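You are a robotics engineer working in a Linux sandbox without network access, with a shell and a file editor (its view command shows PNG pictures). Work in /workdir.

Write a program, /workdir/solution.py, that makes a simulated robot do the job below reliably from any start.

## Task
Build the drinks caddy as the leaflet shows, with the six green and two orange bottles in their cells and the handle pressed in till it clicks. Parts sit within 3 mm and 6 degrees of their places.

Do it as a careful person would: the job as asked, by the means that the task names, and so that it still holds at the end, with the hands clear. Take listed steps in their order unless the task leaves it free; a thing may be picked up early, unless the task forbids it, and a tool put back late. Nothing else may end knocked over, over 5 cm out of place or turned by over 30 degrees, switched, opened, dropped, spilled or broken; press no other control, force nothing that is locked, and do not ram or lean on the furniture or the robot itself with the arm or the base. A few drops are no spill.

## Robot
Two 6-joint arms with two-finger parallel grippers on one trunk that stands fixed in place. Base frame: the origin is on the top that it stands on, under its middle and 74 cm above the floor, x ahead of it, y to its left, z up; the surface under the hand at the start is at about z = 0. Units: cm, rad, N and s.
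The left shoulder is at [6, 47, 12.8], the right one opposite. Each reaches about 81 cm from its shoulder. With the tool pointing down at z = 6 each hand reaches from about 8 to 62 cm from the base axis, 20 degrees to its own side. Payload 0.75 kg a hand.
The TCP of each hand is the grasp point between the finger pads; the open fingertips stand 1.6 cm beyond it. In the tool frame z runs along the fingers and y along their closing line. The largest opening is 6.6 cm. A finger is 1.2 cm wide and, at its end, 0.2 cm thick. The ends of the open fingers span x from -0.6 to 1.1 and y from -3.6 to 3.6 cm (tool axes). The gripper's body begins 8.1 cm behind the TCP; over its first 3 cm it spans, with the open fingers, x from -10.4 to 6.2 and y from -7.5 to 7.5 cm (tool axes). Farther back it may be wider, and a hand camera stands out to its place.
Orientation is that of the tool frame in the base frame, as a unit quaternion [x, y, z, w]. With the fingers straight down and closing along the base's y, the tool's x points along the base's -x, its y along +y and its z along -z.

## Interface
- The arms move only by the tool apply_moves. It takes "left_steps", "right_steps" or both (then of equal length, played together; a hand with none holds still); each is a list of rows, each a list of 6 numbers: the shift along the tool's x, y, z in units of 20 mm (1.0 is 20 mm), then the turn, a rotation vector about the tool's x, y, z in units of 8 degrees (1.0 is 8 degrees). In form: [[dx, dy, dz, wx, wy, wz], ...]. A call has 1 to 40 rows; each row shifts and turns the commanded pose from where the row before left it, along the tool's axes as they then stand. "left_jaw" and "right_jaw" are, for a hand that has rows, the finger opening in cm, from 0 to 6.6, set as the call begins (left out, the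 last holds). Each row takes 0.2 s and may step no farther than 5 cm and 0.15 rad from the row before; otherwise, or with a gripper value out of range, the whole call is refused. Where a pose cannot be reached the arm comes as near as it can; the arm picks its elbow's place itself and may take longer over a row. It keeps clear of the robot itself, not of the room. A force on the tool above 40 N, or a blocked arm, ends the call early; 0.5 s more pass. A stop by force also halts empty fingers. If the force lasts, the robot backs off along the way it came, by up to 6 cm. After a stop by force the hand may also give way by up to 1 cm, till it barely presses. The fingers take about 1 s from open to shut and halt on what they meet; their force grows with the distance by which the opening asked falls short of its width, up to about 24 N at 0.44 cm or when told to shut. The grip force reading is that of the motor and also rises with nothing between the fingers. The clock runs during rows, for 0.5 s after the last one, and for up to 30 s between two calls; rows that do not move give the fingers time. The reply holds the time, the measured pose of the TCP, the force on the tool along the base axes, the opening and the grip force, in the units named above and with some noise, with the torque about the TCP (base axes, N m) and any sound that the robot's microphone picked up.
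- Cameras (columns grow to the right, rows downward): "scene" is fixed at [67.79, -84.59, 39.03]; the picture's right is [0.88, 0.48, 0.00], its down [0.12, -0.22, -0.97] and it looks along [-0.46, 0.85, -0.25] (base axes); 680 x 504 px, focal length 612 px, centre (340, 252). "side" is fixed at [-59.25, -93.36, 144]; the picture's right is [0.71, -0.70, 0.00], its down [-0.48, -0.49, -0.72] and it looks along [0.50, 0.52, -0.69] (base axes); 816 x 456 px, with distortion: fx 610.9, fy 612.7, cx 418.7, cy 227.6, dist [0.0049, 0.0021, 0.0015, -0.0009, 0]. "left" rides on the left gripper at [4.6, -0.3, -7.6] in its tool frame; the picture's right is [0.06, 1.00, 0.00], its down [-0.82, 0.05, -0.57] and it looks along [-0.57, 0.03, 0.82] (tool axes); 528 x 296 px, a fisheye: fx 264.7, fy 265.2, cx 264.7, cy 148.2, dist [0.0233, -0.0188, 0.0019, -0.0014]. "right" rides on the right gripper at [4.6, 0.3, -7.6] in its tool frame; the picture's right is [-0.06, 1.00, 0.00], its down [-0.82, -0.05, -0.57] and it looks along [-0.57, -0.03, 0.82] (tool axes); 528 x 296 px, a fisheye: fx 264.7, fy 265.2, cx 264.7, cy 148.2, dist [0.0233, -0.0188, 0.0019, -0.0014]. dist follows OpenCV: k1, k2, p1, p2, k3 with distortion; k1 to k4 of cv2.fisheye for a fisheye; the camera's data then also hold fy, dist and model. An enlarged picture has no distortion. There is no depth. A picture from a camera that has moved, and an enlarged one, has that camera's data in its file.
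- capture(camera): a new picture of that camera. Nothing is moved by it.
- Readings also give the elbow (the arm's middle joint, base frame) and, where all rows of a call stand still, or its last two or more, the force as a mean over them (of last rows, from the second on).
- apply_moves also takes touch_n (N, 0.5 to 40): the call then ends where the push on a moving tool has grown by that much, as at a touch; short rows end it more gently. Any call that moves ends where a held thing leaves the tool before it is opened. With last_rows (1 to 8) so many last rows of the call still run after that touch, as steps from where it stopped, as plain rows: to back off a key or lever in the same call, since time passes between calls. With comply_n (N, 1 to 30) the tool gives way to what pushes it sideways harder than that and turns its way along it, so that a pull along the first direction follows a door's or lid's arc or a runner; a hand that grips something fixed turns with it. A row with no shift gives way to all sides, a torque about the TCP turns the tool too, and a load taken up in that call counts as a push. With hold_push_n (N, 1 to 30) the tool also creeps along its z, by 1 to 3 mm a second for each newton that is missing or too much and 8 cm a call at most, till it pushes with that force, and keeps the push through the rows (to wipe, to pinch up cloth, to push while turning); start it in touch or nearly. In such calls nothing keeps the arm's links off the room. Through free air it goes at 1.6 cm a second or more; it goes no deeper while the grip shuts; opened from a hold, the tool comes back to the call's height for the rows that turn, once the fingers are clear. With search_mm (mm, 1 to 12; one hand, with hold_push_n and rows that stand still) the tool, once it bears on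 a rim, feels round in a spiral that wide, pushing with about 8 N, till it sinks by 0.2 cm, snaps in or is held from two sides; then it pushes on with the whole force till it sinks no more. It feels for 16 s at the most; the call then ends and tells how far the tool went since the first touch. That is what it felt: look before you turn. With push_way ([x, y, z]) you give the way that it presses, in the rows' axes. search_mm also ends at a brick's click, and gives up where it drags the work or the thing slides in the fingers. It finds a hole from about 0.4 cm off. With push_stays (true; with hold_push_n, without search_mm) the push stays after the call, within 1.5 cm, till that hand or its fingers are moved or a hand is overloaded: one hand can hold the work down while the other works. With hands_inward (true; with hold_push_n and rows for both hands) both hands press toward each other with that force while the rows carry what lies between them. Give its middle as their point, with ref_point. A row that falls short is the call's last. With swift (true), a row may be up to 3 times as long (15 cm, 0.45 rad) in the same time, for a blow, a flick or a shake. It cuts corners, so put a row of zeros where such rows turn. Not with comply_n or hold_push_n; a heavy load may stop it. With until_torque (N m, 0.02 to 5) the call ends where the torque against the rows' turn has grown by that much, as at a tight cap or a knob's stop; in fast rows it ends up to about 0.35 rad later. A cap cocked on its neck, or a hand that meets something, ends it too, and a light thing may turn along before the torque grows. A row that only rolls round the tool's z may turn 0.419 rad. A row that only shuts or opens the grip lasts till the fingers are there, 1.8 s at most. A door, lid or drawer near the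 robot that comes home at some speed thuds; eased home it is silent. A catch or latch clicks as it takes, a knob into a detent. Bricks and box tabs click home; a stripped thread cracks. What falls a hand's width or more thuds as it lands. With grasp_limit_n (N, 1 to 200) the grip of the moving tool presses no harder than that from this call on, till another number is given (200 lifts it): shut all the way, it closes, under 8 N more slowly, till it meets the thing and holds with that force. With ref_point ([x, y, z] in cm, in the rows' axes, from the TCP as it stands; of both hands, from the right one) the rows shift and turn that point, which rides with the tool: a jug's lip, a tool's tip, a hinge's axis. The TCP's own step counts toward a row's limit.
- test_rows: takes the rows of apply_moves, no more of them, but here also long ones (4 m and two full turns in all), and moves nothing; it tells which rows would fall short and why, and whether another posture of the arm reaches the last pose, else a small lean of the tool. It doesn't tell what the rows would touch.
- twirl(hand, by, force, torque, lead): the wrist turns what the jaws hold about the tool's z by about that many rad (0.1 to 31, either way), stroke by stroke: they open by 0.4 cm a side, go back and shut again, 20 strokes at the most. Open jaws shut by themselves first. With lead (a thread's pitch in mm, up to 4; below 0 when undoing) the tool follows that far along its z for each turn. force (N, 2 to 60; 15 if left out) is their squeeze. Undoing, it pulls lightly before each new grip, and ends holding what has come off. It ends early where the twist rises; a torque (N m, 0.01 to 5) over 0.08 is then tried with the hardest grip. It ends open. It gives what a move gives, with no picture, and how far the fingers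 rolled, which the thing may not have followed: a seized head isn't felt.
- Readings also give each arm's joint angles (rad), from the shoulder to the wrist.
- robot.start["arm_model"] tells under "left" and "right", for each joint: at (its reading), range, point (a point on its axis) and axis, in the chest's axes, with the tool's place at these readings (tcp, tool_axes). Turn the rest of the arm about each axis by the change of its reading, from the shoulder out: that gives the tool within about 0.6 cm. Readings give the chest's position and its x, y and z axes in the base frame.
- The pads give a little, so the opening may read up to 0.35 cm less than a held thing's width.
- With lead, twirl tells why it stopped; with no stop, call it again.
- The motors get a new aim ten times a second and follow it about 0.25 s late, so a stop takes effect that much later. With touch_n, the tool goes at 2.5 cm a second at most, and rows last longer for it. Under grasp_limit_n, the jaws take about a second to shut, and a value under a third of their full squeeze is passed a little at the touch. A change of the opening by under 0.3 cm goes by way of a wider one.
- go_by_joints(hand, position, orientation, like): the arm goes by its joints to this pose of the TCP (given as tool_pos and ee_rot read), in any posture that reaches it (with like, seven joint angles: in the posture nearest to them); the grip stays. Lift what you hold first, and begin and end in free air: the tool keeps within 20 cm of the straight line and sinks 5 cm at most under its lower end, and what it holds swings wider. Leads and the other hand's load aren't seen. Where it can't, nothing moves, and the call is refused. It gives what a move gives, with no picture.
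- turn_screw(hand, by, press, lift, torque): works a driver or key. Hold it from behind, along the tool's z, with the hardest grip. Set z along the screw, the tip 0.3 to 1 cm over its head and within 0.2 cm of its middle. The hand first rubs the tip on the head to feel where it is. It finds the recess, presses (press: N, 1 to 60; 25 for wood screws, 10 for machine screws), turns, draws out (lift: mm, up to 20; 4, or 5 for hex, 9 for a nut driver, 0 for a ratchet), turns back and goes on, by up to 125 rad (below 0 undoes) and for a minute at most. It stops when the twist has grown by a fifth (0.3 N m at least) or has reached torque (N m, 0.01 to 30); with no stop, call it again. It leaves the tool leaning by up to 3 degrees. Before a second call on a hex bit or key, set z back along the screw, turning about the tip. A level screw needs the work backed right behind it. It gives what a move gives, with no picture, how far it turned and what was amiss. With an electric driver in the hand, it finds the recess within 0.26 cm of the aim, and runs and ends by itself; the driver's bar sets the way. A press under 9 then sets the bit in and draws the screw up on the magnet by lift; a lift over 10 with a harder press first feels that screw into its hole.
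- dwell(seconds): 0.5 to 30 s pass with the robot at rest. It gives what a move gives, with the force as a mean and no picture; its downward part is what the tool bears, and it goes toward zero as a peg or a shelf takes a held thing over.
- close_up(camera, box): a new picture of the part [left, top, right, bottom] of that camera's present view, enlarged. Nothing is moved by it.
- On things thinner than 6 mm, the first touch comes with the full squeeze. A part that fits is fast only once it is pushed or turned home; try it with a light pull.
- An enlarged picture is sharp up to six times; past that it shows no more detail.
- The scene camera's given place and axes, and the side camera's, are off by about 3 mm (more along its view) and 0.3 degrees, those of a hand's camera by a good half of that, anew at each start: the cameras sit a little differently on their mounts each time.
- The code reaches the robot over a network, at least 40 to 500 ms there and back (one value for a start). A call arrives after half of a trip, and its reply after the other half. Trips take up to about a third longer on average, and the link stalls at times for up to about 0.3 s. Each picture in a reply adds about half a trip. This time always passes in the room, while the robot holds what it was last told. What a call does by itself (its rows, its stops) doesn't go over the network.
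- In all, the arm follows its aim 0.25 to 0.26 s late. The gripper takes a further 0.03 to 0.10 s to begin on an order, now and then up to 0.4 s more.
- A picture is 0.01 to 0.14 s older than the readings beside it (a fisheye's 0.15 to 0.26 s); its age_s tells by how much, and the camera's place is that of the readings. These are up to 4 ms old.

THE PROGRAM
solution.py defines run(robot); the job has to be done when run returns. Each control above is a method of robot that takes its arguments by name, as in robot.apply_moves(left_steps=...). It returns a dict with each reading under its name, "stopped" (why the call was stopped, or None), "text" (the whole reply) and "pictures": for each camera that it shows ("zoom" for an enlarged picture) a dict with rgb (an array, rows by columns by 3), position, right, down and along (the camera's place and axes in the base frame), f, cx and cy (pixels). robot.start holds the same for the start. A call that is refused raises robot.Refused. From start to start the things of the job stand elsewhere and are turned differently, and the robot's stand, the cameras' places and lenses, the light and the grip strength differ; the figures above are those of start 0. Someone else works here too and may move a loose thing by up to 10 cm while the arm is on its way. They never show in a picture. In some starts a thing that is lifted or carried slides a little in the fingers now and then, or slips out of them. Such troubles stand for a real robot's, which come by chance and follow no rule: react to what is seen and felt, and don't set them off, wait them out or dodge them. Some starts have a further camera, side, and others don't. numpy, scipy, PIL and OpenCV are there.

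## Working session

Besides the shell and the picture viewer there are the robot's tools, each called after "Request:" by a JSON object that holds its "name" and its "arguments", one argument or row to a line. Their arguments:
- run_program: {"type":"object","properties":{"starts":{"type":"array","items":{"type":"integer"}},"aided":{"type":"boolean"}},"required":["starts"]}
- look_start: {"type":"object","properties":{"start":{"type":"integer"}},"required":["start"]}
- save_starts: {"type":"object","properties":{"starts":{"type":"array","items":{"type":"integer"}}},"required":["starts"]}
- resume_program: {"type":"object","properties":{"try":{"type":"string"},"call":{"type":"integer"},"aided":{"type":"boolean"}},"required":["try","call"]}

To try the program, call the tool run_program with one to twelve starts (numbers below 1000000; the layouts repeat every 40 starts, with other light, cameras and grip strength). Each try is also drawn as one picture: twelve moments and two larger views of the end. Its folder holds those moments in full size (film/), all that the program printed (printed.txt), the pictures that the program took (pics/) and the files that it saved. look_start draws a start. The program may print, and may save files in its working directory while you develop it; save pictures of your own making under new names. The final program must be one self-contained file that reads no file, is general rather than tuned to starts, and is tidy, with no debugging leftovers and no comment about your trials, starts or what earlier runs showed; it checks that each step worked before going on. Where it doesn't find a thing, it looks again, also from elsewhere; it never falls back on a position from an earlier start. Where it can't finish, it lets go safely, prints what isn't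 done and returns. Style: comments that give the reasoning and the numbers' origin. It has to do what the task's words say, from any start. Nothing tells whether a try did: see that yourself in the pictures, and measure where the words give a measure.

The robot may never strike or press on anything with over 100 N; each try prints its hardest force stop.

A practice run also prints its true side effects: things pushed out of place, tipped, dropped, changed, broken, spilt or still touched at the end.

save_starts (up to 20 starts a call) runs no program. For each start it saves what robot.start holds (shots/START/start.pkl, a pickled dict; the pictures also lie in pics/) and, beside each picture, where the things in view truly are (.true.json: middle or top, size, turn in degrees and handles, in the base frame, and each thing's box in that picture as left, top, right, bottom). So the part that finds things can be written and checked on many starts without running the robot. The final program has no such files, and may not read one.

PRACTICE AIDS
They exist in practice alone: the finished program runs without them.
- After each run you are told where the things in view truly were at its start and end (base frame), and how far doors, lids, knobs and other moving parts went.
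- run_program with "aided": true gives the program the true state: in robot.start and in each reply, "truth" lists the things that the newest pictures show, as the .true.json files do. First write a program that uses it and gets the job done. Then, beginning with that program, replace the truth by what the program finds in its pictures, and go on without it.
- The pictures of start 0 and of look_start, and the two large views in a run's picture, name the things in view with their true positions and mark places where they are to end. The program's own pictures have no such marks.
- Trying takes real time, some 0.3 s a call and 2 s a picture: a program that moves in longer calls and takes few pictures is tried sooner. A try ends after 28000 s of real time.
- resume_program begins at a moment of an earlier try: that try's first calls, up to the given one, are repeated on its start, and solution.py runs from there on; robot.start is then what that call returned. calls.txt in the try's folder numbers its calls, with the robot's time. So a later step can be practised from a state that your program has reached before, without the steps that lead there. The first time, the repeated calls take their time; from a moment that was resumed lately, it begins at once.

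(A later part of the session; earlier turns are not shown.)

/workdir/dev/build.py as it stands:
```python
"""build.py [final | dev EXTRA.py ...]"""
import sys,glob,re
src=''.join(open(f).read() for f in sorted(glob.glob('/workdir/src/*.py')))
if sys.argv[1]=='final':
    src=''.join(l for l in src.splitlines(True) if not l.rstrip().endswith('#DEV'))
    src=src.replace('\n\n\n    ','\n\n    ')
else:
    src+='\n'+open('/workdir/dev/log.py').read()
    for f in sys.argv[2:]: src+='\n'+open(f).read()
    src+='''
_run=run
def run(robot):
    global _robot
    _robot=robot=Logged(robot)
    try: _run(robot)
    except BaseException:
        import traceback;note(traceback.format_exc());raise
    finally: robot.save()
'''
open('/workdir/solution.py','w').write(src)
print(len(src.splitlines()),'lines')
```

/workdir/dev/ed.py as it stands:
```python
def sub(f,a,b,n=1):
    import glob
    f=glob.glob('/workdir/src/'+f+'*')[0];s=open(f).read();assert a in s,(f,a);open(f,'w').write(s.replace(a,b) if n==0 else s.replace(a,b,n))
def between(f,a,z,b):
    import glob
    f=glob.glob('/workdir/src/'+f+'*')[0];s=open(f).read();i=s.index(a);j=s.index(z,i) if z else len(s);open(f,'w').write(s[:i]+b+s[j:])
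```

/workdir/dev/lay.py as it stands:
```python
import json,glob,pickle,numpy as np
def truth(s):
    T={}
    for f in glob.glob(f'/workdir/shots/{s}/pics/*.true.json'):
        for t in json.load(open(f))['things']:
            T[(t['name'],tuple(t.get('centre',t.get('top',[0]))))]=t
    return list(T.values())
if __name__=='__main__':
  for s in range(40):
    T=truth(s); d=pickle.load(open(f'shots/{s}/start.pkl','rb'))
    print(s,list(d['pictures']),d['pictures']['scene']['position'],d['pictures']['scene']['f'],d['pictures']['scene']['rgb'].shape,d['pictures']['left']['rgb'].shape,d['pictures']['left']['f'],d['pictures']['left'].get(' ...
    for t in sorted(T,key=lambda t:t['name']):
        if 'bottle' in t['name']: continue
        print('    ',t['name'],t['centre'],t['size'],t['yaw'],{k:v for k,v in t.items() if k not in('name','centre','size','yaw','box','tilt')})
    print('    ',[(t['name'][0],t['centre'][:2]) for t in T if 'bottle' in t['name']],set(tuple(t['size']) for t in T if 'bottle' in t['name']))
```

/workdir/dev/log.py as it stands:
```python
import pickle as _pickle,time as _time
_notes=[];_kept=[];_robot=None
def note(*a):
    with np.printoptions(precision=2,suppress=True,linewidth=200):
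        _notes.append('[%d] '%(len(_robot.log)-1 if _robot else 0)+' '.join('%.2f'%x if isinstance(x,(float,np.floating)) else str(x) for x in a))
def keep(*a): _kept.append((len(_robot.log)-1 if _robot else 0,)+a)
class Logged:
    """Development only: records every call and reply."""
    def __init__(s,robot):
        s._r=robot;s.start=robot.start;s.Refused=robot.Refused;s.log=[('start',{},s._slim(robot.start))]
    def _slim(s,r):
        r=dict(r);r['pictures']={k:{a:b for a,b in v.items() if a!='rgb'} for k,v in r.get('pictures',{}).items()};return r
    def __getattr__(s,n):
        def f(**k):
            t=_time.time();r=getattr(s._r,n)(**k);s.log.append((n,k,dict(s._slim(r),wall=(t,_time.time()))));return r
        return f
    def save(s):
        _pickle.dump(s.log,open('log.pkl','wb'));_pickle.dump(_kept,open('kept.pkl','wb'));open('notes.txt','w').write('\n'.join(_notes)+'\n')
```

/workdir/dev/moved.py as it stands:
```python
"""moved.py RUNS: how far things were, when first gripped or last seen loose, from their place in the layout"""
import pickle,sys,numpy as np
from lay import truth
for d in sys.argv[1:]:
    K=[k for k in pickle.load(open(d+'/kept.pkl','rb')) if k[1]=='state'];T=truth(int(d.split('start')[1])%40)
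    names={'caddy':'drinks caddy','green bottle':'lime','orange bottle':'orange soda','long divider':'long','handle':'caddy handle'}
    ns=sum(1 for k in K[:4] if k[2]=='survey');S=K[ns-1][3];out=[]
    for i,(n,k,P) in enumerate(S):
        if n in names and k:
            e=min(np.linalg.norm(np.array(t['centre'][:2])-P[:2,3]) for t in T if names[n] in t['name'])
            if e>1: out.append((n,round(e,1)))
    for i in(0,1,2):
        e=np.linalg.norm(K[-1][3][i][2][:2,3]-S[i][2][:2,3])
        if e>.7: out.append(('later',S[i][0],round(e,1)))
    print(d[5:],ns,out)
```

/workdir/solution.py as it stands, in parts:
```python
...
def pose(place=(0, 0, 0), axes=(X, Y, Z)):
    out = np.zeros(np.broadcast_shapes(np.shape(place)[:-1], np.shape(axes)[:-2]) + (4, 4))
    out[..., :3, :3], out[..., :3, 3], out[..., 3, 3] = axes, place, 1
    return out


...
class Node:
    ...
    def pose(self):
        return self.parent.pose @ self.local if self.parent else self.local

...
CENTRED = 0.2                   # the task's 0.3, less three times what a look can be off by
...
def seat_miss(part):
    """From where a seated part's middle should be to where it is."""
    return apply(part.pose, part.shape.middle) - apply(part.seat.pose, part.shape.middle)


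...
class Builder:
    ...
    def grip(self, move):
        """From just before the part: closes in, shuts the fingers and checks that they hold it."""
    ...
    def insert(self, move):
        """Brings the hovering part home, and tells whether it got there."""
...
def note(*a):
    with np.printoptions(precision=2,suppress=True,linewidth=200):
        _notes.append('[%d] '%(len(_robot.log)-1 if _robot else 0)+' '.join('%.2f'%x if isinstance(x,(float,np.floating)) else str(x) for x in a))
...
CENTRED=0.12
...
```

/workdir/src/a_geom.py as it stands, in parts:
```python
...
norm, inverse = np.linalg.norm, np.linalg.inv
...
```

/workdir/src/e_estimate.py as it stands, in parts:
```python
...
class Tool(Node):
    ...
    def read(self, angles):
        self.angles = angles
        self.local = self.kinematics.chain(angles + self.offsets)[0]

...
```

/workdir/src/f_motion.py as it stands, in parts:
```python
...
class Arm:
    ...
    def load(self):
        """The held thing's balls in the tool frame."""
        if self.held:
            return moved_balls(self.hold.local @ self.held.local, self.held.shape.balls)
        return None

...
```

Request:
{"name": "run_program", "arguments": {
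  "starts": [275,277,278,279,286,299],
  "aided": true
}}

```text
start 275: the program ran to its end; ended at 1357 s after 644 calls; force stops 0; side effects: none; picture: runs/024_start275/film.png
truly, at the start (base frame, cm): drinks caddy middle [22.3, 18.5, 3.5], turned -179.0 degrees; long divider middle [51.4, 46.7, 4.3], turned -89.0 degrees; short divider middle [33.5, 46.3, 4.3], turned -89.0 degrees; short divider middle [39.5, 46.5, 4.3], turned -89.0 degrees; short divider middle [45.4, 46.6, 4.3], turned -89.0 degrees; lime soda bottle middle [28.2, 2.3, 7.6], turned -51.0 degrees; lime soda bottle middle [63.9, -4.9, 7.6], turned -32.0 degrees; lime soda bottle middle [36.3, -12.5, 7.6], turned -149.0 degrees; orange soda bottle middle [33.5, -30.8, 7.6], turned 6.0 degrees; lime soda bottle middle [52.0, -30.6, 7.6], turned 18.0 degrees; lime soda bottle middle [26.0, -18.0, 7.6], turned 83.0 degrees; lime soda bottle middle [11.4, -34.6, 7.6], turned 139.0 degrees; orange soda bottle middle [18.0, -1.9, 7.6], turned -132.0 degrees; caddy handle middle [47.1, 9.9, 11.2], turned -96.0 degrees; handle holder middle [47.1, 9.9, 2.0], turned -96.0 degrees; divider holder middle [42.4, 46.5, 1.3], turned -89.0 degrees
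truly, at the end (base frame, cm): drinks caddy middle [22.3, 18.5, 3.5], turned -179.0 degrees; long divider middle [22.3, 18.5, 4.6], turned 1.0 degrees; short divider middle [15.9, 18.3, 4.6], turned 91.0 degrees; short divider middle [22.3, 18.4, 4.6], turned 91.0 degrees; short divider middle [28.7, 18.5, 4.6], turned 91.0 degrees; lime soda bottle middle [31.9, 21.7, 8.7], turned -28.0 degrees; lime soda bottle middle [32.0, 15.5, 8.7], turned -2.0 degrees; lime soda bottle middle [19.0, 21.6, 8.7], turned -127.0 degrees; orange soda bottle middle [12.8, 15.1, 8.7], turned 15.0 degrees; lime soda bottle middle [25.4, 15.3, 8.7], turned 27.0 degrees; lime soda bottle middle [25.3, 21.7, 8.7], turned 120.0 degrees; lime soda bottle middle [19.1, 15.2, 8.7], turned 70.0 degrees; orange soda bottle middle [12.5, 21.7, 8.7], turned -108.0 degrees; caddy handle middle [22.3, 18.5, 13.4], turned 1.0 degrees; divider holder middle [42.3, 46.5, 1.3], turned -89.0 degrees
Setback: the right arm stopped: stopped in row 9 (right hand): the held thing left the tool; the commanded pose is now the measured one
The caddy is built.

start 277: the program ran to its end; ended at 1599 s after 737 calls; force stops 0; side effects: none; picture: runs/024_start277/film.png
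truly, at the start (base frame, cm): drinks caddy middle [26.0, -0.5, 3.5], turned -150.0 degrees; long divider middle [45.0, 36.7, 4.3], turned -70.0 degrees; short divider middle [28.1, 30.4, 4.3], turned -70.0 degrees; short divider middle [33.8, 32.5, 4.3], turned -70.0 degrees; short divider middle [39.4, 34.6, 4.3], turned -70.0 degrees; lime soda bottle middle [23.3, -33.7, 7.6], turned 14.0 degrees; lime soda bottle middle [45.5, -32.5, 7.6], turned 112.0 degrees; lime soda bottle middle [55.8, -34.9, 7.6], turned 38.0 degrees; orange soda bottle middle [8.9, -20.5, 7.6], turned -70.0 degrees; lime soda bottle middle [36.3, -25.9, 7.6], turned -93.0 degrees; lime soda bottle middle [24.9, -22.9, 7.6], turned -57.0 degrees; lime soda bottle middle [70.4, -9.9, 7.6], turned 159.0 degrees; orange soda bottle middle [51.7, -23.1, 7.6], turned -70.0 degrees; caddy handle middle [49.8, 2.1, 11.2], turned -91.0 degrees; handle holder middle [49.8, 2.1, 2.0], turned -91.0 degrees; divider holder middle [36.6, 33.6, 1.3], turned -70.0 degrees
truly, at the end (base frame, cm): drinks caddy middle [26.0, -0.4, 3.5], turned -150.0 degrees; long divider middle [26.0, -0.4, 4.6], turned -150.0 degrees; short divider middle [31.5, 2.8, 4.6], turned -60.0 degrees; short divider middle [26.0, -0.4, 4.6], turned -60.0 degrees; short divider middle [20.5, -3.6, 4.6], turned -60.0 degrees; lime soda bottle middle [24.9, -4.7, 8.7], turned 34.0 degrees; lime soda bottle middle [21.8, 0.7, 8.7], turned 165.0 degrees; lime soda bottle middle [27.2, 4.0, 8.7], turned 90.0 degrees; orange soda bottle middle [19.2, -8.0, 8.7], turned -78.0 degrees; lime soda bottle middle [30.3, -1.5, 8.7], turned -71.0 degrees; lime soda bottle middle [35.9, 1.5, 8.7], turned -49.0 degrees; lime soda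 bottle middle [32.5, 7.1, 8.7], turned 119.0 degrees; orange soda bottle middle [16.0, -2.4, 8.7], turned -21.0 degrees; caddy handle middle [26.0, -0.4, 13.4], turned -150.0 degrees; divider holder middle [36.5, 33.5, 1.3], turned -70.0 degrees
The caddy is built.

start 278: the program ran to its end; ended at 1264 s after 664 calls; force stops 0; side effects: none; picture: runs/024_start278/film.png
truly, at the start (base frame, cm): drinks caddy middle [25.8, 1.4, 3.5], turned -162.0 degrees; long divider middle [43.0, 35.1, 4.3], turned -66.0 degrees; short divider middle [26.5, 27.9, 4.3], turned -66.0 degrees; short divider middle [32.0, 30.3, 4.3], turned -66.0 degrees; short divider middle [37.5, 32.7, 4.3], turned -66.0 degrees; lime soda bottle middle [42.2, -39.1, 7.6], turned 61.0 degrees; lime soda bottle middle [5.6, -21.5, 7.6], turned -41.0 degrees; lime soda bottle middle [51.3, -49.6, 7.6], turned -73.0 degrees; orange soda bottle middle [34.2, -60.5, 7.6], turned 135.0 degrees; lime soda bottle middle [19.0, -17.3, 7.6], turned 136.0 degrees; lime soda bottle middle [39.1, -16.1, 7.6], turned 4.0 degrees; lime soda bottle middle [24.4, -38.7, 7.6], turned -148.0 degrees; orange soda bottle middle [29.1, -18.8, 7.6], turned -137.0 degrees; caddy handle middle [54.9, -8.5, 11.2], turned -74.0 degrees; divider holder middle [34.8, 31.5, 1.3], turned -66.0 degrees; handle holder middle [54.9, -8.5, 2.0], turned -74.0 degrees
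truly, at the end (base frame, cm): drinks caddy middle [25.8, 1.4, 3.5], turned -162.0 degrees; long divider middle [25.9, 1.4, 4.6], turned 18.0 degrees; short divider middle [25.8, 1.4, 4.6], turned -72.0 degrees; short divider middle [32.0, 3.4, 4.6], turned -72.0 degrees; short divider middle [19.8, -0.6, 4.6], turned -72.0 degrees; lime soda bottle middle [23.8, -2.6, 8.7], turned 116.0 degrees; lime soda bottle middle [29.9, -0.7, 8.7], turned -73.0 degrees; lime soda bottle middle [34.0, 7.4, 8.7], turned 10.0 degrees; orange soda bottle middle [17.7, -4.5, 8.7], turned -124.0 degrees; lime soda bottle middle [36.0, 1.4, 8.7], turned 135.0 degrees; lime soda bottle middle [28.0, 5.4, 8.7], turned 28.0 degrees; lime soda bottle middle [21.7, 3.5, 8.7], turned -94.0 degrees; orange soda bottle middle [15.6, 1.5, 8.7], turned -111.0 degrees; caddy handle middle [25.8, 1.4, 13.4], turned 18.0 degrees; divider holder middle [34.5, 31.5, 1.3], turned -67.0 degrees
The caddy is built.

start 279: the program ran to its end; ended at 1299 s after 562 calls; force stops 0; side effects: none; picture: runs/024_start279/film.png
truly, at the start (base frame, cm): drinks caddy middle [28.6, 4.3, 3.5], turned -177.0 degrees; long divider middle [51.1, 34.1, 4.3], turned -99.0 degrees; short divider middle [33.4, 36.9, 4.3], turned -99.0 degrees; short divider middle [39.3, 35.9, 4.3], turned -99.0 degrees; short divider middle [45.2, 35.0, 4.3], turned -99.0 degrees; lime soda bottle middle [24.6, -20.2, 7.6], turned 50.0 degrees; lime soda bottle middle [42.4, -39.9, 7.6], turned 140.0 degrees; lime soda bottle middle [54.3, -32.8, 7.6], turned -9.0 degrees; orange soda bottle middle [55.4, -20.8, 7.6], turned 29.0 degrees; lime soda bottle middle [27.9, -36.0, 7.6], turned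 -20.0 degrees; lime soda bottle middle [35.8, -21.6, 7.6], turned -172.0 degrees; lime soda bottle middle [13.0, -24.1, 7.6], turned -143.0 degrees; orange soda bottle middle [39.4, -9.7, 7.6], turned 174.0 degrees; caddy handle middle [52.7, 3.0, 11.2], turned -89.0 degrees; handle holder middle [52.7, 3.0, 2.0], turned -89.0 degrees; divider holder middle [42.2, 35.5, 1.3], turned -99.0 degrees
truly, at the end (base frame, cm): drinks caddy middle [28.6, 4.3, 3.5], turned -177.0 degrees; long divider middle [28.6, 4.3, 4.6], turned 3.0 degrees; short divider middle [22.2, 3.9, 4.6], turned -87.0 degrees; short divider middle [28.6, 4.3, 4.6], turned -87.0 degrees; short divider middle [35.0, 4.6, 4.6], turned -87.0 degrees; lime soda bottle middle [25.3, 7.3, 8.7], turned 61.0 degrees; lime soda bottle middle [25.6, 0.8, 8.7], turned -164.0 degrees; lime soda bottle middle [37.9, 8.1, 8.7], turned 62.0 degrees; orange soda bottle middle [18.7, 7.0, 8.7], turned 55.0 degrees; lime soda bottle middle [32.0, 1.3, 8.7], turned 21.0 degrees; lime soda bottle middle [38.4, 1.8, 8.7], turned -161.0 degrees; lime soda bottle middle [31.8, 7.7, 8.7], turned -147.0 degrees; orange soda bottle middle [19.3, 0.5, 8.7], turned -175.0 degrees; caddy handle middle [28.6, 4.3, 13.4], turned 3.0 degrees; divider holder middle [41.8, 35.5, 1.3], turned -99.0 degrees
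The caddy is built.

start 286: the program ran to its end; ended at 1142 s after 635 calls; force stops 0; side effects: none; picture: runs/024_start286/film.png
truly, at the start (base frame, cm): drinks caddy middle [37.9, 14.9, 3.5], turned -92.0 degrees; long divider middle [37.1, 51.5, 4.3], turned -63.0 degrees; short divider middle [21.1, 43.3, 4.3], turned -63.0 degrees; short divider middle [26.4, 46.1, 4.3], turned -63.0 degrees; short divider middle [31.8, 48.8, 4.3], turned -63.0 degrees; lime soda bottle middle [57.2, -10.2, 7.6], turned 129.0 degrees; lime soda bottle middle [12.7, -29.1, 7.6], turned 8.0 degrees; lime soda bottle middle [28.9, -10.0, 7.6], turned 56.0 degrees; orange soda bottle middle [33.4, -21.2, 7.6], turned -18.0 degrees; lime soda bottle middle [22.3, 22.0, 7.6], turned 161.0 degrees; lime soda bottle middle [37.8, -7.8, 7.6], turned -30.0 degrees; lime soda bottle middle [65.5, 11.1, 7.6], turned 5.0 degrees; orange soda bottle middle [15.3, -20.6, 7.6], turned 49.0 degrees; caddy handle middle [51.5, 12.0, 11.2], turned -90.0 degrees; handle holder middle [51.5, 12.0, 2.0], turned -90.0 degrees; divider holder middle [29.1, 47.4, 1.3], turned -63.0 degrees
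truly, at the end (base frame, cm): drinks caddy middle [37.8, 14.9, 3.5], turned -92.0 degrees; long divider middle [37.8, 14.9, 4.6], turned -92.0 degrees; short divider middle [37.6, 8.5, 4.6], turned 178.0 degrees; short divider middle [37.8, 15.0, 4.6], turned -2.0 degrees; short divider middle [38.0, 21.4, 4.6], turned -2.0 degrees; lime soda bottle middle [34.6, 11.8, 8.7], turned 135.0 degrees; lime soda bottle middle [40.9, 11.7, 8.7], turned -47.0 degrees; lime soda bottle middle [34.7, 18.3, 8.7], turned 77.0 degrees; orange soda bottle middle [34.1, 5.4, 8.7], turned 2.0 degrees; lime soda bottle middle [34.9, 24.7, 8.7], turned -177.0 degrees; lime soda bottle middle [41.2, 24.4, 8.7], turned 6.0 degrees; lime soda bottle middle [41.1, 18.0, 8.7], turned -64.0 degrees; orange soda bottle middle [40.8, 5.3, 8.7], turned 24.0 degrees; caddy handle middle [37.8, 14.9, 13.4], turned -92.0 degrees; divider holder middle [29.2, 47.5, 1.3], turned -63.0 degrees
The caddy is built.

start 299: the program ran to its end; ended at 1147 s after 610 calls; force stops 0; side effects: none; picture: runs/024_start299/film.png
truly, at the start (base frame, cm): drinks caddy middle [26.7, 19.5, 3.5], turned 134.0 degrees; long divider middle [50.0, 49.0, 4.3], turned -79.0 degrees; short divider middle [32.3, 45.5, 4.3], turned -79.0 degrees; short divider middle [38.2, 46.6, 4.3], turned -79.0 degrees; short divider middle [44.1, 47.8, 4.3], turned -79.0 degrees; lime soda bottle middle [16.7, -36.9, 7.6], turned 134.0 degrees; lime soda bottle middle [9.6, -2.0, 7.6], turned 124.0 degrees; lime soda bottle middle [53.9, -13.0, 7.6], turned 39.0 degrees; orange soda bottle middle [36.0, -16.9, 7.6], turned -143.0 degrees; lime soda bottle middle [27.8, -33.6, 7.6], turned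 38.0 degrees; lime soda bottle middle [9.9, -21.4, 7.6], turned 175.0 degrees; lime soda bottle middle [27.0, -9.4, 7.6], turned -94.0 degrees; orange soda bottle middle [43.4, -28.2, 7.6], turned -177.0 degrees; caddy handle middle [53.7, 12.7, 11.2], turned -92.0 degrees; handle holder middle [53.7, 12.7, 2.0], turned -92.0 degrees; divider holder middle [41.1, 47.2, 1.3], turned -79.0 degrees
truly, at the end (base frame, cm): drinks caddy middle [26.7, 19.5, 3.5], turned 134.0 degrees; long divider middle [26.7, 19.5, 4.6], turned -46.0 degrees; short divider middle [22.3, 24.1, 4.6], turned -136.0 degrees; short divider middle [26.6, 19.5, 4.6], turned -136.0 degrees; short divider middle [31.1, 14.9, 4.6], turned -136.0 degrees; lime soda bottle middle [22.3, 28.5, 8.7], turned -160.0 degrees; lime soda bottle middle [17.8, 24.3, 8.7], turned 161.0 degrees; lime soda bottle middle [22.2, 19.5, 8.7], turned 105.0 degrees; orange soda bottle middle [31.0, 10.3, 8.7], turned -92.0 degrees; lime soda bottle middle [26.7, 15.0, 8.7], turned -178.0 degrees; lime soda bottle middle [31.1, 19.5, 8.7], turned 136.0 degrees; lime soda bottle middle [26.9, 24.0, 8.7], turned -103.0 degrees; orange soda bottle middle [35.6, 14.9, 8.7], turned -81.0 degrees; caddy handle middle [26.7, 19.5, 13.4], turned -46.0 degrees; divider holder middle [40.9, 47.2, 1.3], turned -79.0 degrees
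The caddy is built.
```

```bash
cd /workdir; python3 dev/cells.py runs/024_*; for r in runs/024_*; do grep -E 'MOVE|centre' $r/notes.txt | awk '/MOVE/{printf "| "} /centre/{printf "%s ",$NF}'; echo; done; grep -E 'MOVE|lower|settle|centre|grip' runs/024_start277/notes.txt | awk '/MOVE green/{n++} n==4||n==5' | awk '/MOVE/{p=0;print} /lower 1.50/{p=1} p' | cut -c1-130
```

```text
48
est       rms/axis 0.100  95% 0.24 max 0.25
true 1st  rms/axis 0.113  95% 0.23 max 0.34
true end  rms/axis 0.085  95% 0.20 max 0.26
est-true  rms/axis 0.044  95% 0.11 max 0.14
end-first rms/axis 0.135  95% 0.34 max 0.38
| | | | | 0.18 0.11 | 0.11 | 0.07 | 0.18 0.12 0.14 | 0.18 0.07 | | 0.10 | 0.25 0.04 | 0.13 0.22 0.12 | 
| | | | | 0.21 0.16 0.23 | 0.14 0.07 | 0.17 0.17 0.12 | 0.17 0.09 | 0.12 0.17 0.19 | | 0.19 0.14 0.22 | 0.18 0.07 | 0.17 0.21 0.21 | 
| | | | | 0.14 0.21 0.14 | 0.11 | 0.15 0.30 0.11 | 0.13 0.05 | 0.13 0.14 0.07 | 0.14 0.13 0.03 | 0.21 0.17 0.10 | 0.04 | 
| | | | | 0.15 0.03 | 0.13 0.20 0.17 | 0.09 | 0.06 | 0.03 | 0.14 0.16 0.10 | 0.08 | 0.10 | 
| | | | | 0.14 0.06 | 0.25 0.22 0.05 | 0.14 0.10 | 0.03 | 0.25 0.04 | | 0.05 | 0.11 | 0.14 0.21 0.13 | 
| | | | | 0.14 0.13 0.16 | 0.07 | 0.10 | 0.08 | 0.09 | | 0.11 | 0.08 | 0.18 0.10 | 
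[351] MOVE green bottle right 1.06 [ 45.16 -32.59] [21.23  0.7 ] [ 0.   0.  14.5] [ 0.5   0.   -0.87] False
[376]   lower 1.50 [ 0.06  0.12  1.59  0.09 -0.17  0.35] [-0.1  0.7  0.8]
[377]   lower 0.40 [ 0.06  0.11  0.41  0.13 -0.02  0.24] [-0.3  1.7  0.4]
[377]   settle [-0.07  0.08 -0.03] [-0.23 -0.02 -0.14]
[378]   lower 0.00 [ 0.04 -0.12 -0.02 -0.17 -0.13 -0.16] [0.1 1.6 0.5]
[384]   centre [ 0.15  0.09 -0.01] 0.17
[386]   settle [ 0.08 -0.02 -0.02] [-0.08 -0.05  0.06]
[387] grip green bottle 2.96 [-0.08  0.    0.02  0.    0.   -0.  ] [ 0.04  0.   -0.01  0.   -0.   -0.  ]
[389]   lower 0.40 [ 0.15 -0.08  0.41 -0.06 -0.24 -0.02] [-0.2  0.3 -0.1]
[389]   settle [-0.11 -0.07 -0.01] [ 0.07 -0.24 -0.01]
[390]   settle [ 0.04 -0.02  0.04] [0.04 0.15 0.  ]
[391]   lower 0.00 [ 0.1  -0.02  0.03 -0.04 -0.27 -0.1 ] [0.4 0.3 1.7]
[397]   centre [ 0.07 -0.05 -0.01] 0.09
[397] MOVE green bottle right 0.50 [ 22.96 -33.72] [24.45 -4.84] [ 0.    0.   14.55] [ 0.34  0.   -0.94] False
[425]   lower 1.50 [ 0.01 -0.03  1.54 -0.02  0.13 -0.24] [1.4 0.6 0.7]
[426]   lower 0.40 [ 0.   -0.04  0.25 -0.07 -0.11  0.07] [ 0.9  1.7 -0.4]
[426]   settle [ 0.06 -0.03  0.08] [ 0.04 -0.11 -0.09]
[427]   lower 0.00 [-0.13  0.03 -0.01  0.14  0.19 -0.04] [-0.7 -1.4  3. ]
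[433]   centre [-0.07 -0.1   0.  ] 0.12
[435]   settle [-0.03  0.11 -0.12] [-0.2  -0.07  0.02]
[436]   settle [-0.01 -0.03  0.02] [ 0.15  0.01 -0.04]
[437] grip green bottle 2.96 [ 0.01  0.   -0.02 -0.   -0.    0.  ] [ 0.08  0.08 -0.09 -0.    0.    0.  ]
[439]   lower 0.40 [ 0.99  0.09  1.58  0.29 -2.26  0.08] [ 1.1  1.  13.5]
[445]   centre [-0.13 -0.11  0.01] 0.17
[447]   settle [ 0.04  0.   -0.14] [-0.2  -0.25 -0.04]
[448]   settle [ 0.11 -0.06  0.04] [ 0.15  0.1  -0.04]
[449] grip green bottle 2.96 [-0.11  0.   -0.04 -0.   -0.    0.  ] [-0.09  0.05 -0.03 -0.   -0.    0.  ]
[451]   lower 0.40 [-0.08 -0.07  0.44 -0.15  0.12  0.08] [0.4 0.7 0.6]
[451]   settle [ 0.02 -0.03 -0.1 ] [ 0.12  0.12 -0.13]
[452]   lower 0.00 [ 0.08  0.02  0.03  0.   -0.1   0.03] [-0.7  0.5  0.6]
[458]   centre [-0.    0.19  0.01] 0.19
[460]   settle [-0.1   0.04 -0.08] [ 0.02  0.18 -0.1 ]
[461] grip green bottle 2.96 [ 0.1  -0.    0.08 -0.   -0.    0.  ] [ 0.07 -0.03 -0.1  -0.    0.    0.  ]
[463]   lower 0.40 [-0.01 -0.01  0.22 -0.03 -0.21  0.27] [-0.2 -0.5 -1.3]
[463]   settle [0.11 0.   0.1 ] [-0.07 -0.21 -0.26]
[464]   settle [ 0.22 -0.06  0.2 ] [ 0.08  0.26 -0.12]
[466]   lower 0.00 [ 0.18  0.05  0.02  0.07 -0.26  0.3 ] [-1.  -1.8 -1.8]
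```

```bash
cd /workdir && python3 - <<'E'
import re,numpy as np,glob
np.set_printoptions(precision=3,suppress=True)
V=lambda s:[np.array(x.split(),float) for x in re.findall(r'\[([^\]]*)\]',s)]
P=[];H=[]
for r in sorted(glob.glob('runs/024_*')):
    for blk in open(r+'/notes.txt').read().split('MOVE ')[1:]:
        L=blk.split('\n')
        if 'centre' not in blk: continue
        seq=[];last=None
        for l in L:
            if '  lower' in l: last=V(l)[1];f=V(l)[2]
            elif '  miss' in l and last is not None: seq.append((V(l)[1][:2],last[:3],f));last=None   # relative to the aim
        for a,b in zip(seq,seq[1:]):
            if b[1][2]>.3: print('odd',r,b)
            else: P.append(np.r_[a[0],b[0],b[1][:2]])
P=np.array(P);print(len(P),'prev',P[:,:2].mean(0),P[:,:2].std(0),'next',P[:,2:4].mean(0),P[:,2:4].std(0),'in hand',P[:,4:].mean(0),P[:,4:].std(0),'release',(P[:,2:4]-P[:,4:]).mean(0),(P[:,2:4]-P[:,4:]).std(0))
for ax in(0,1): print('slope',P[:,ax]@P[:,2+ax]/(P[:,ax]@P[:,ax]),'corr',np.corrcoef(P[:,ax],P[:,2+ax])[0,1])
E
grep -B12 -A3 '^\[439\]' runs/024_start277/notes.txt | cut -c1-140 | tail -8; python3 - <<'E'
import pickle
L=pickle.load(open('/workdir/runs/024_start277/log.pkl','rb'))
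for i in range(436,443):
    r=L[i][2];print(i,L[i][0],len(L[i][1].get('right_steps',[])),r.get('right_tool_pos'),r.get('right_ft_force'),r.get('right_width'),r.get('right_finger_force'))
E
```

```text
odd runs/024_start275 (array([-0.21, -0.12]), array([ 0.54, -0.18,  0.97]), array([-0.6,  0.7,  9.4]))
odd runs/024_start277 (array([-0.2 ,  0.05]), array([0.99, 0.09, 1.58]), array([ 1.1,  1. , 13.5]))
odd runs/024_start277 (array([-0.07,  0.04]), array([ 0.47, -0.  ,  1.  ]), array([0.8, 0.7, 9.9]))
odd runs/024_start278 (array([ 0.02, -0.  ]), array([1.02, 0.  , 1.86]), array([ 1. ,  1.4, 12.4]))
53 prev [ 0.045 -0.01 ] [0.098 0.119] next [ 0.006 -0.026] [0.082 0.106] in hand [ 0.11  -0.006] [0.188 0.07 ] release [-0.105 -0.02 ] [0.19  0.094]
slope 0.21477162293488822 corr 0.27854737711992433
slope 0.34844679444811644 corr 0.37280165707258517
[433]   centre [-0.07 -0.1   0.  ] 0.12
[435]   settle [-0.03  0.11 -0.12] [-0.2  -0.07  0.02]
[436]   settle [-0.01 -0.03  0.02] [ 0.15  0.01 -0.04]
[437] grip green bottle 2.96 [ 0.01  0.   -0.02 -0.   -0.    0.  ] [ 0.08  0.08 -0.09 -0.    0.    0.  ]
[439]   lower 0.40 [ 0.99  0.09  1.58  0.29 -2.26  0.08] [ 1.1  1.  13.5]
[445]   fit caddy loosen 0.75 [25.6  -0.49  0.01] [-0.  0.  1.]
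[445]   fit caddy loosen 0.75 [25.6  -0.49  0.01] [-0.  0.  1.]
[445]   fit green bottle loosen 0.59 [24.32 -4.98  1.12] [-0.  0.  1.]
436 apply_moves 2 [24.35, -4.54, 16.21] [-0.8, 0.0, 2.1] 5.58 0.1
437 apply_moves 6 [24.44, -4.49, 16.18] [-0.8, 0.2, 2.4] 2.96 32.7
438 apply_moves 8 [24.39, -4.55, 17.8] [-0.1, -0.6, -0.1] 2.96 33.0
439 apply_moves 6 [24.63, -4.05, 17.8] [1.1, 1.0, 13.5] 2.96 32.5
440 apply_moves 6 [24.55, -4.38, 16.7] [0.8, 0.6, 2.0] 5.58 0.1
441 apply_moves 10 [23.3, -6.43, 22.63] [1.1, -1.0, -3.4] 5.58 0.0
442 close_up 0 None None None None
```

```bash
cd /workdir && python3 - <<'E'
import pickle,re,numpy as np,glob
V=lambda s:[np.array(x.split(),float) for x in re.findall(r'\[([^\]]*)\]',s)]
for r in sorted(glob.glob('runs/024_*')):
    L=pickle.load(open(r+'/log.pkl','rb'))
    for l in open(r+'/notes.txt'):
        if 'lower 0.40' in l and V(l)[1][2]>.8:
            k=int(V(l)[0][0]);print(r,k)
            for i in range(k-2,k+3):
                q=L[i][2];side='right' if 'right_steps' in L[i][1] else 'left';p=np.array(q[side+'_tool_pos'])
                b=min((t for t in q['truth'] if 'bottle' in t['name']),key=lambda t:np.linalg.norm(t['centre'][:2]-p[:2]))
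                print('  ',i,q['t'],p,q[side+'_ft_force'],q[side+'_width'],b['centre'],b['tilt'],[t['centre'][2] for t in q['truth'] if t['name'].endswith('divider')])
E
cat dev/holds.py | head -20; python3 dev/holds.py runs/024_* | cut -c1-220 | tail -14
```

```text
runs/024_start275 599
   597 1257.0 [11.9  21.4  15.88] [1.3, -3.0, 0.6] 2.96 [12.5, 21.6, 8.7] 0 [4.6, 4.6, 4.6, 4.6]
   598 1259.3 [12.1  21.45 17.28] [-1.8, -1.6, -7.2] 2.96 [12.6, 21.7, 9.2] 0 [4.6, 4.6, 4.6, 4.6]
   599 1261.2 [12.31 21.06 16.88] [-0.6, 0.7, 9.4] 2.96 [12.7, 21.5, 8.8] 2 [4.6, 4.6, 4.6, 4.6]
   600 1263.7 [12.25 21.19 16.46] [1.4, 0.1, 1.7] 5.56 [12.5, 21.7, 8.7] 0 [4.6, 4.6, 4.6, 4.6]
   601 1266.4 [11.05 23.25 22.4 ] [1.9, 0.6, -3.0] 5.56 [12.5, 21.7, 8.7] 0 [4.6, 4.6, 4.6, 4.6]
runs/024_start277 439
   437 979.7 [24.44 -4.49 16.18] [-0.8, 0.2, 2.4] 2.96 [24.8, -4.9, 8.7] 0 [4.6, 4.6, 4.6, 4.6]
   438 982.2 [24.39 -4.55 17.8 ] [-0.1, -0.6, -0.1] 2.96 [24.7, -5.1, 8.7] 0 [4.6, 4.6, 4.6, 4.6]
   439 984.3 [24.63 -4.05 17.8 ] [1.1, 1.0, 13.5] 2.96 [24.9, -4.7, 8.8] 2 [4.6, 4.6, 4.6, 4.6]
   440 986.8 [24.55 -4.38 16.7 ] [0.8, 0.6, 2.0] 5.58 [24.7, -4.9, 8.7] 0 [4.6, 4.6, 4.6, 4.6]
   441 989.7 [23.3  -6.43 22.63] [1.1, -1.0, -3.4] 5.58 [24.7, -4.9, 8.7] 0 [4.6, 4.6, 4.6, 4.6]
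runs/024_start277 677
   675 1438.3 [18.69 -7.18 15.97] [1.1, -0.6, 2.3] 2.96 [19.2, -7.8, 8.7] 0 [4.6, 4.6, 4.6, 4.6]
   676 1440.8 [18.85 -7.62 17.46] [-0.4, 1.1, -6.3] 2.96 [19.3, -8.3, 9.1] 0 [4.6, 4.6, 4.6, 4.6]
   677 1442.7 [18.87 -7.42 17.11] [0.8, 0.7, 9.9] 2.96 [19.3, -8.1, 8.7] 1 [4.6, 4.6, 4.6, 4.6]
   678 1445.2 [18.81 -7.55 16.73] [0.0, 0.4, 1.5] 5.58 [19.2, -8.2, 8.7] 0 [4.6, 4.6, 4.6, 4.6]
   679 1448.1 [18.53 -8.74 22.89] [-0.7, -0.4, -3.2] 5.58 [19.2, -8.2, 8.7] 0 [4.6, 4.6, 4.6, 4.6]
runs/024_start278 400
   398 775.8 [21.92  3.69 15.49] [-1.2, -5.9, 2.1] 2.96 [22.0, 3.5, 8.7] 0 [4.6, 4.6, 4.6, 4.6]
   399 778.1 [21.68  3.68 17.44] [0.0, 1.4, 0.4] 2.96 [21.7, 3.4, 8.7] 0 [4.6, 4.6, 4.6, 4.6]
   400 780.2 [21.74  4.11 17.47] [1.0, 1.4, 12.4] 2.96 [21.8, 3.7, 8.7] 1 [4.6, 4.6, 4.6, 4.6]
   401 782.5 [21.61  3.66 15.97] [-0.9, -4.3, -0.3] 5.56 [21.7, 3.5, 8.7] 0 [4.6, 4.6, 4.6, 4.6]
   402 785.2 [21.21  1.38 21.97] [-0.1, 0.1, -3.4] 5.56 [21.7, 3.5, 8.7] 0 [4.6, 4.6, 4.6, 4.6]
"""holds.py RUNS: for each grip, the slide (cm / deg) first measured in hand; X for a loss"""
import sys,re,numpy as np
for d in sys.argv[1:]:
    out=[];want=False
    for l in open(d+'/notes.txt'):
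        if '] grip ' in l: out.append(l.split()[2][0]);want=True
        if want and 'hold [' in l:
            h=np.array(re.search(r'hold \[(.*)\]',l).group(1).split(),float);want=False
            a,b=np.linalg.norm(h[:3]),np.linalg.norm(h[3:])
            if a>.3 or b>2.5: out[-1]+='%.1f/%d'%(a,b)
        if 'STOP' in l and 'left the tool' in l: out[-1]+='X';want=False
        if 'JAM' in l: out[-1]+='J'
        if 'GONE' in l: out.append('GONE')
    print(d[5:],' '.join(out))
024_start275 l s0.1/4 s s g g g2.3/1 g g g g g g g gX g o o o o o o h
024_start277 l s s0.1/5 s g g g g g g g g g g g g g g g g g g1.8/1 g g g o0.3/0 o o o o o h0.3/0
024_start278 l sJ s s g g g g g g g g g g g0.4/0 g g g1.9/0 g g o o o o h
024_start279 l s0.3/0 s s g g g g g g g g g g g g o o h
024_start286 l1.7/5 s s s g g g g g g g g g g g g o o o o o h
024_start299 l s0.1/4 sJ s1.3/8 g g g g g0.5/2 g g g g g o o o h
```

```bash
cd /workdir && python3 dev/moved.py runs/024_* 2>&1 | tail -8 | cut -c1-160; python3 - <<'E'
import sys
sys.path.insert(0,'/workdir/dev')
from ed import *
between('j','''        move.origin, move.taking_turn = move.seat, pose()''','''            self.under_way.append(move)
            self.grip(move)''','''        move.origin, move.taking_turn = move.seat, pose()
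        for _ in range(4):
            miss = seat_miss(move.part)
            note('  centre', miss, norm(miss))  #DEV
            if norm(miss) < CENTRED:
                break
            move.aim[:2] -= miss[:2] / 3                # about a third of a miss would recur; the rest is chance
''')
E
python3 dev/build.py final; awk 'length>120{print FILENAME": "FNR}' solution.py; grep -n -E 'note\(|keep\(|record|#DEV|open\(|self\.miss' solution.py; sed -n '/    def descend/,/# ---- when something/p' solution.py; python3 -B -c "import solution"; md5sum solution.py
```

```text
024_start275 1 []
024_start277 1 []
024_start278 1 []
024_start279 1 []
024_start286 1 []
024_start299 1 []
2349 lines
    def descend(self, move):
        """Lowers the part into its seat in short steps, till it is down or something holds it up."""
        part, depth = move.part, move.seat.depth
        for height in (depth + 2.0, depth + 1.1, depth + 0.4):
            self.lower(move, height, free=True)
        # The slots have less play than the arm has error, so the part sways till it is past every rim.
        mouth = np.arange(depth - 0.5, max(min(depth, RIM - FLOOR) - 1.7, 0.3), -0.8)
        if not all(self.lower(move, height, sway=True) for height in mouth):
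            return
        if part not in self.world.bottles:
            # A long part that catches at one end pivots in the fingers, with too little force to be felt.
            self.check_part(move, 0.1, fixed=False)
            if part.pose[:3, 2] @ move.seat.pose[:3, 2] < np.cos(3 * DEG):
                return
        self.set_down(move)

    def set_down(self, move):
        """The last stretch, within the seat, till the floor bears the part."""
        arm = move.arm
        if not all(self.lower(move, height) for height in np.arange(0.4, move.height() - 0.4, 1.1)[::-1]):
            return
        if move.part in self.world.bottles or not move.seat.holder:
            arm.settle(arm.holding_at(move.over_seat(0.35)), 0.12, tries=2)     # a cell has 2 mm of play each way
        for height in (0.0, -0.3, -0.6, -0.9):
            if not self.lower(move, height) or move.height() < 0.12:
                return

    def press_home(self, move):
        """Presses the handle in; its catches take at 5 to 15 N, and 10 N after the click make sure of both."""
        arm = move.arm
        with contextlib.suppress(Trouble):
            for depth in np.arange(0.5, 3.8, 0.4):
                if arm.force[2] > (10 if arm.clicked else 25):
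                    break
                self.lower(move, -depth)
            self.lower(move, max(move.height(), 0.0))
        return arm.clicked

    def insert(self, move):
        """Brings the hovering part home, and tells whether it got there."""
        move.arm.clicked = False
        self.descend(move)
        if move.height() > SEATED:
            self.check_part(move, 0.1, fixed=False)     # it may be down all the same, having slid in the fingers
        if move.part is self.world.handle and move.seat.holder is self.world.caddy:
            return (move.arm.clicked or move.height() < 2 * SEATED) and self.press_home(move)
        return move.height() < SEATED

    def deliver(self, move):
        """Sets the held part into its seat; if it jams, it is lifted out and lined up anew."""
        arm, part = move.arm, move.part
        self.bring(move)
        for attempt in range(3):
            self.line_up(move, 0.2 if attempt else 0.03)
            if self.insert(move):
                break
            arm.glide(shifted(arm.tool.pose, (move.seat.depth + HOVER - move.height()) * Z))
        else:
            raise Trouble("the %s won't go in" % part.name)
        if move.seat is not move.origin:
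            part.shunned.clear()
        self.visits[part, move.seat] += 1
        self.release(move)
        if part in self.world.bottles and move.seat.holder:
            self.centre(move)

    def release(self, move):
        """Lets go of the seated part, draws back, and looks how it sits."""
        arm = move.arm
        arm.set_jaws(move.part.handling.opening)
        arm.held = None
        move.part.put_in(move.seat, move.leaving_turn)
        arm.glide(arm.tool.pose @ BACK_OFF)
        self.under_way.pop()
        self.check_part(move, 0.2)

    def centre(self, move):
        """A bottle in its cell's corner is over 3 mm off, so one far from the middle is raised and set down anew."""
        move.origin, move.taking_turn = move.seat, pose()
        for _ in range(4):
            miss = seat_miss(move.part)
            if norm(miss) < CENTRED:
                break
            move.aim[:2] -= miss[:2] / 3                # about a third of a miss would recur; the rest is chance
            self.under_way.append(move)
            self.grip(move)
            move.arm.glide(move.arm.holding_at(move.over_seat(1.5)), SLOW, free=False)
            self.set_down(move)
            self.release(move)

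    # ---- when something has gone wrong
ce95425f2606bb1142a4e8b882532f80  solution.py
```

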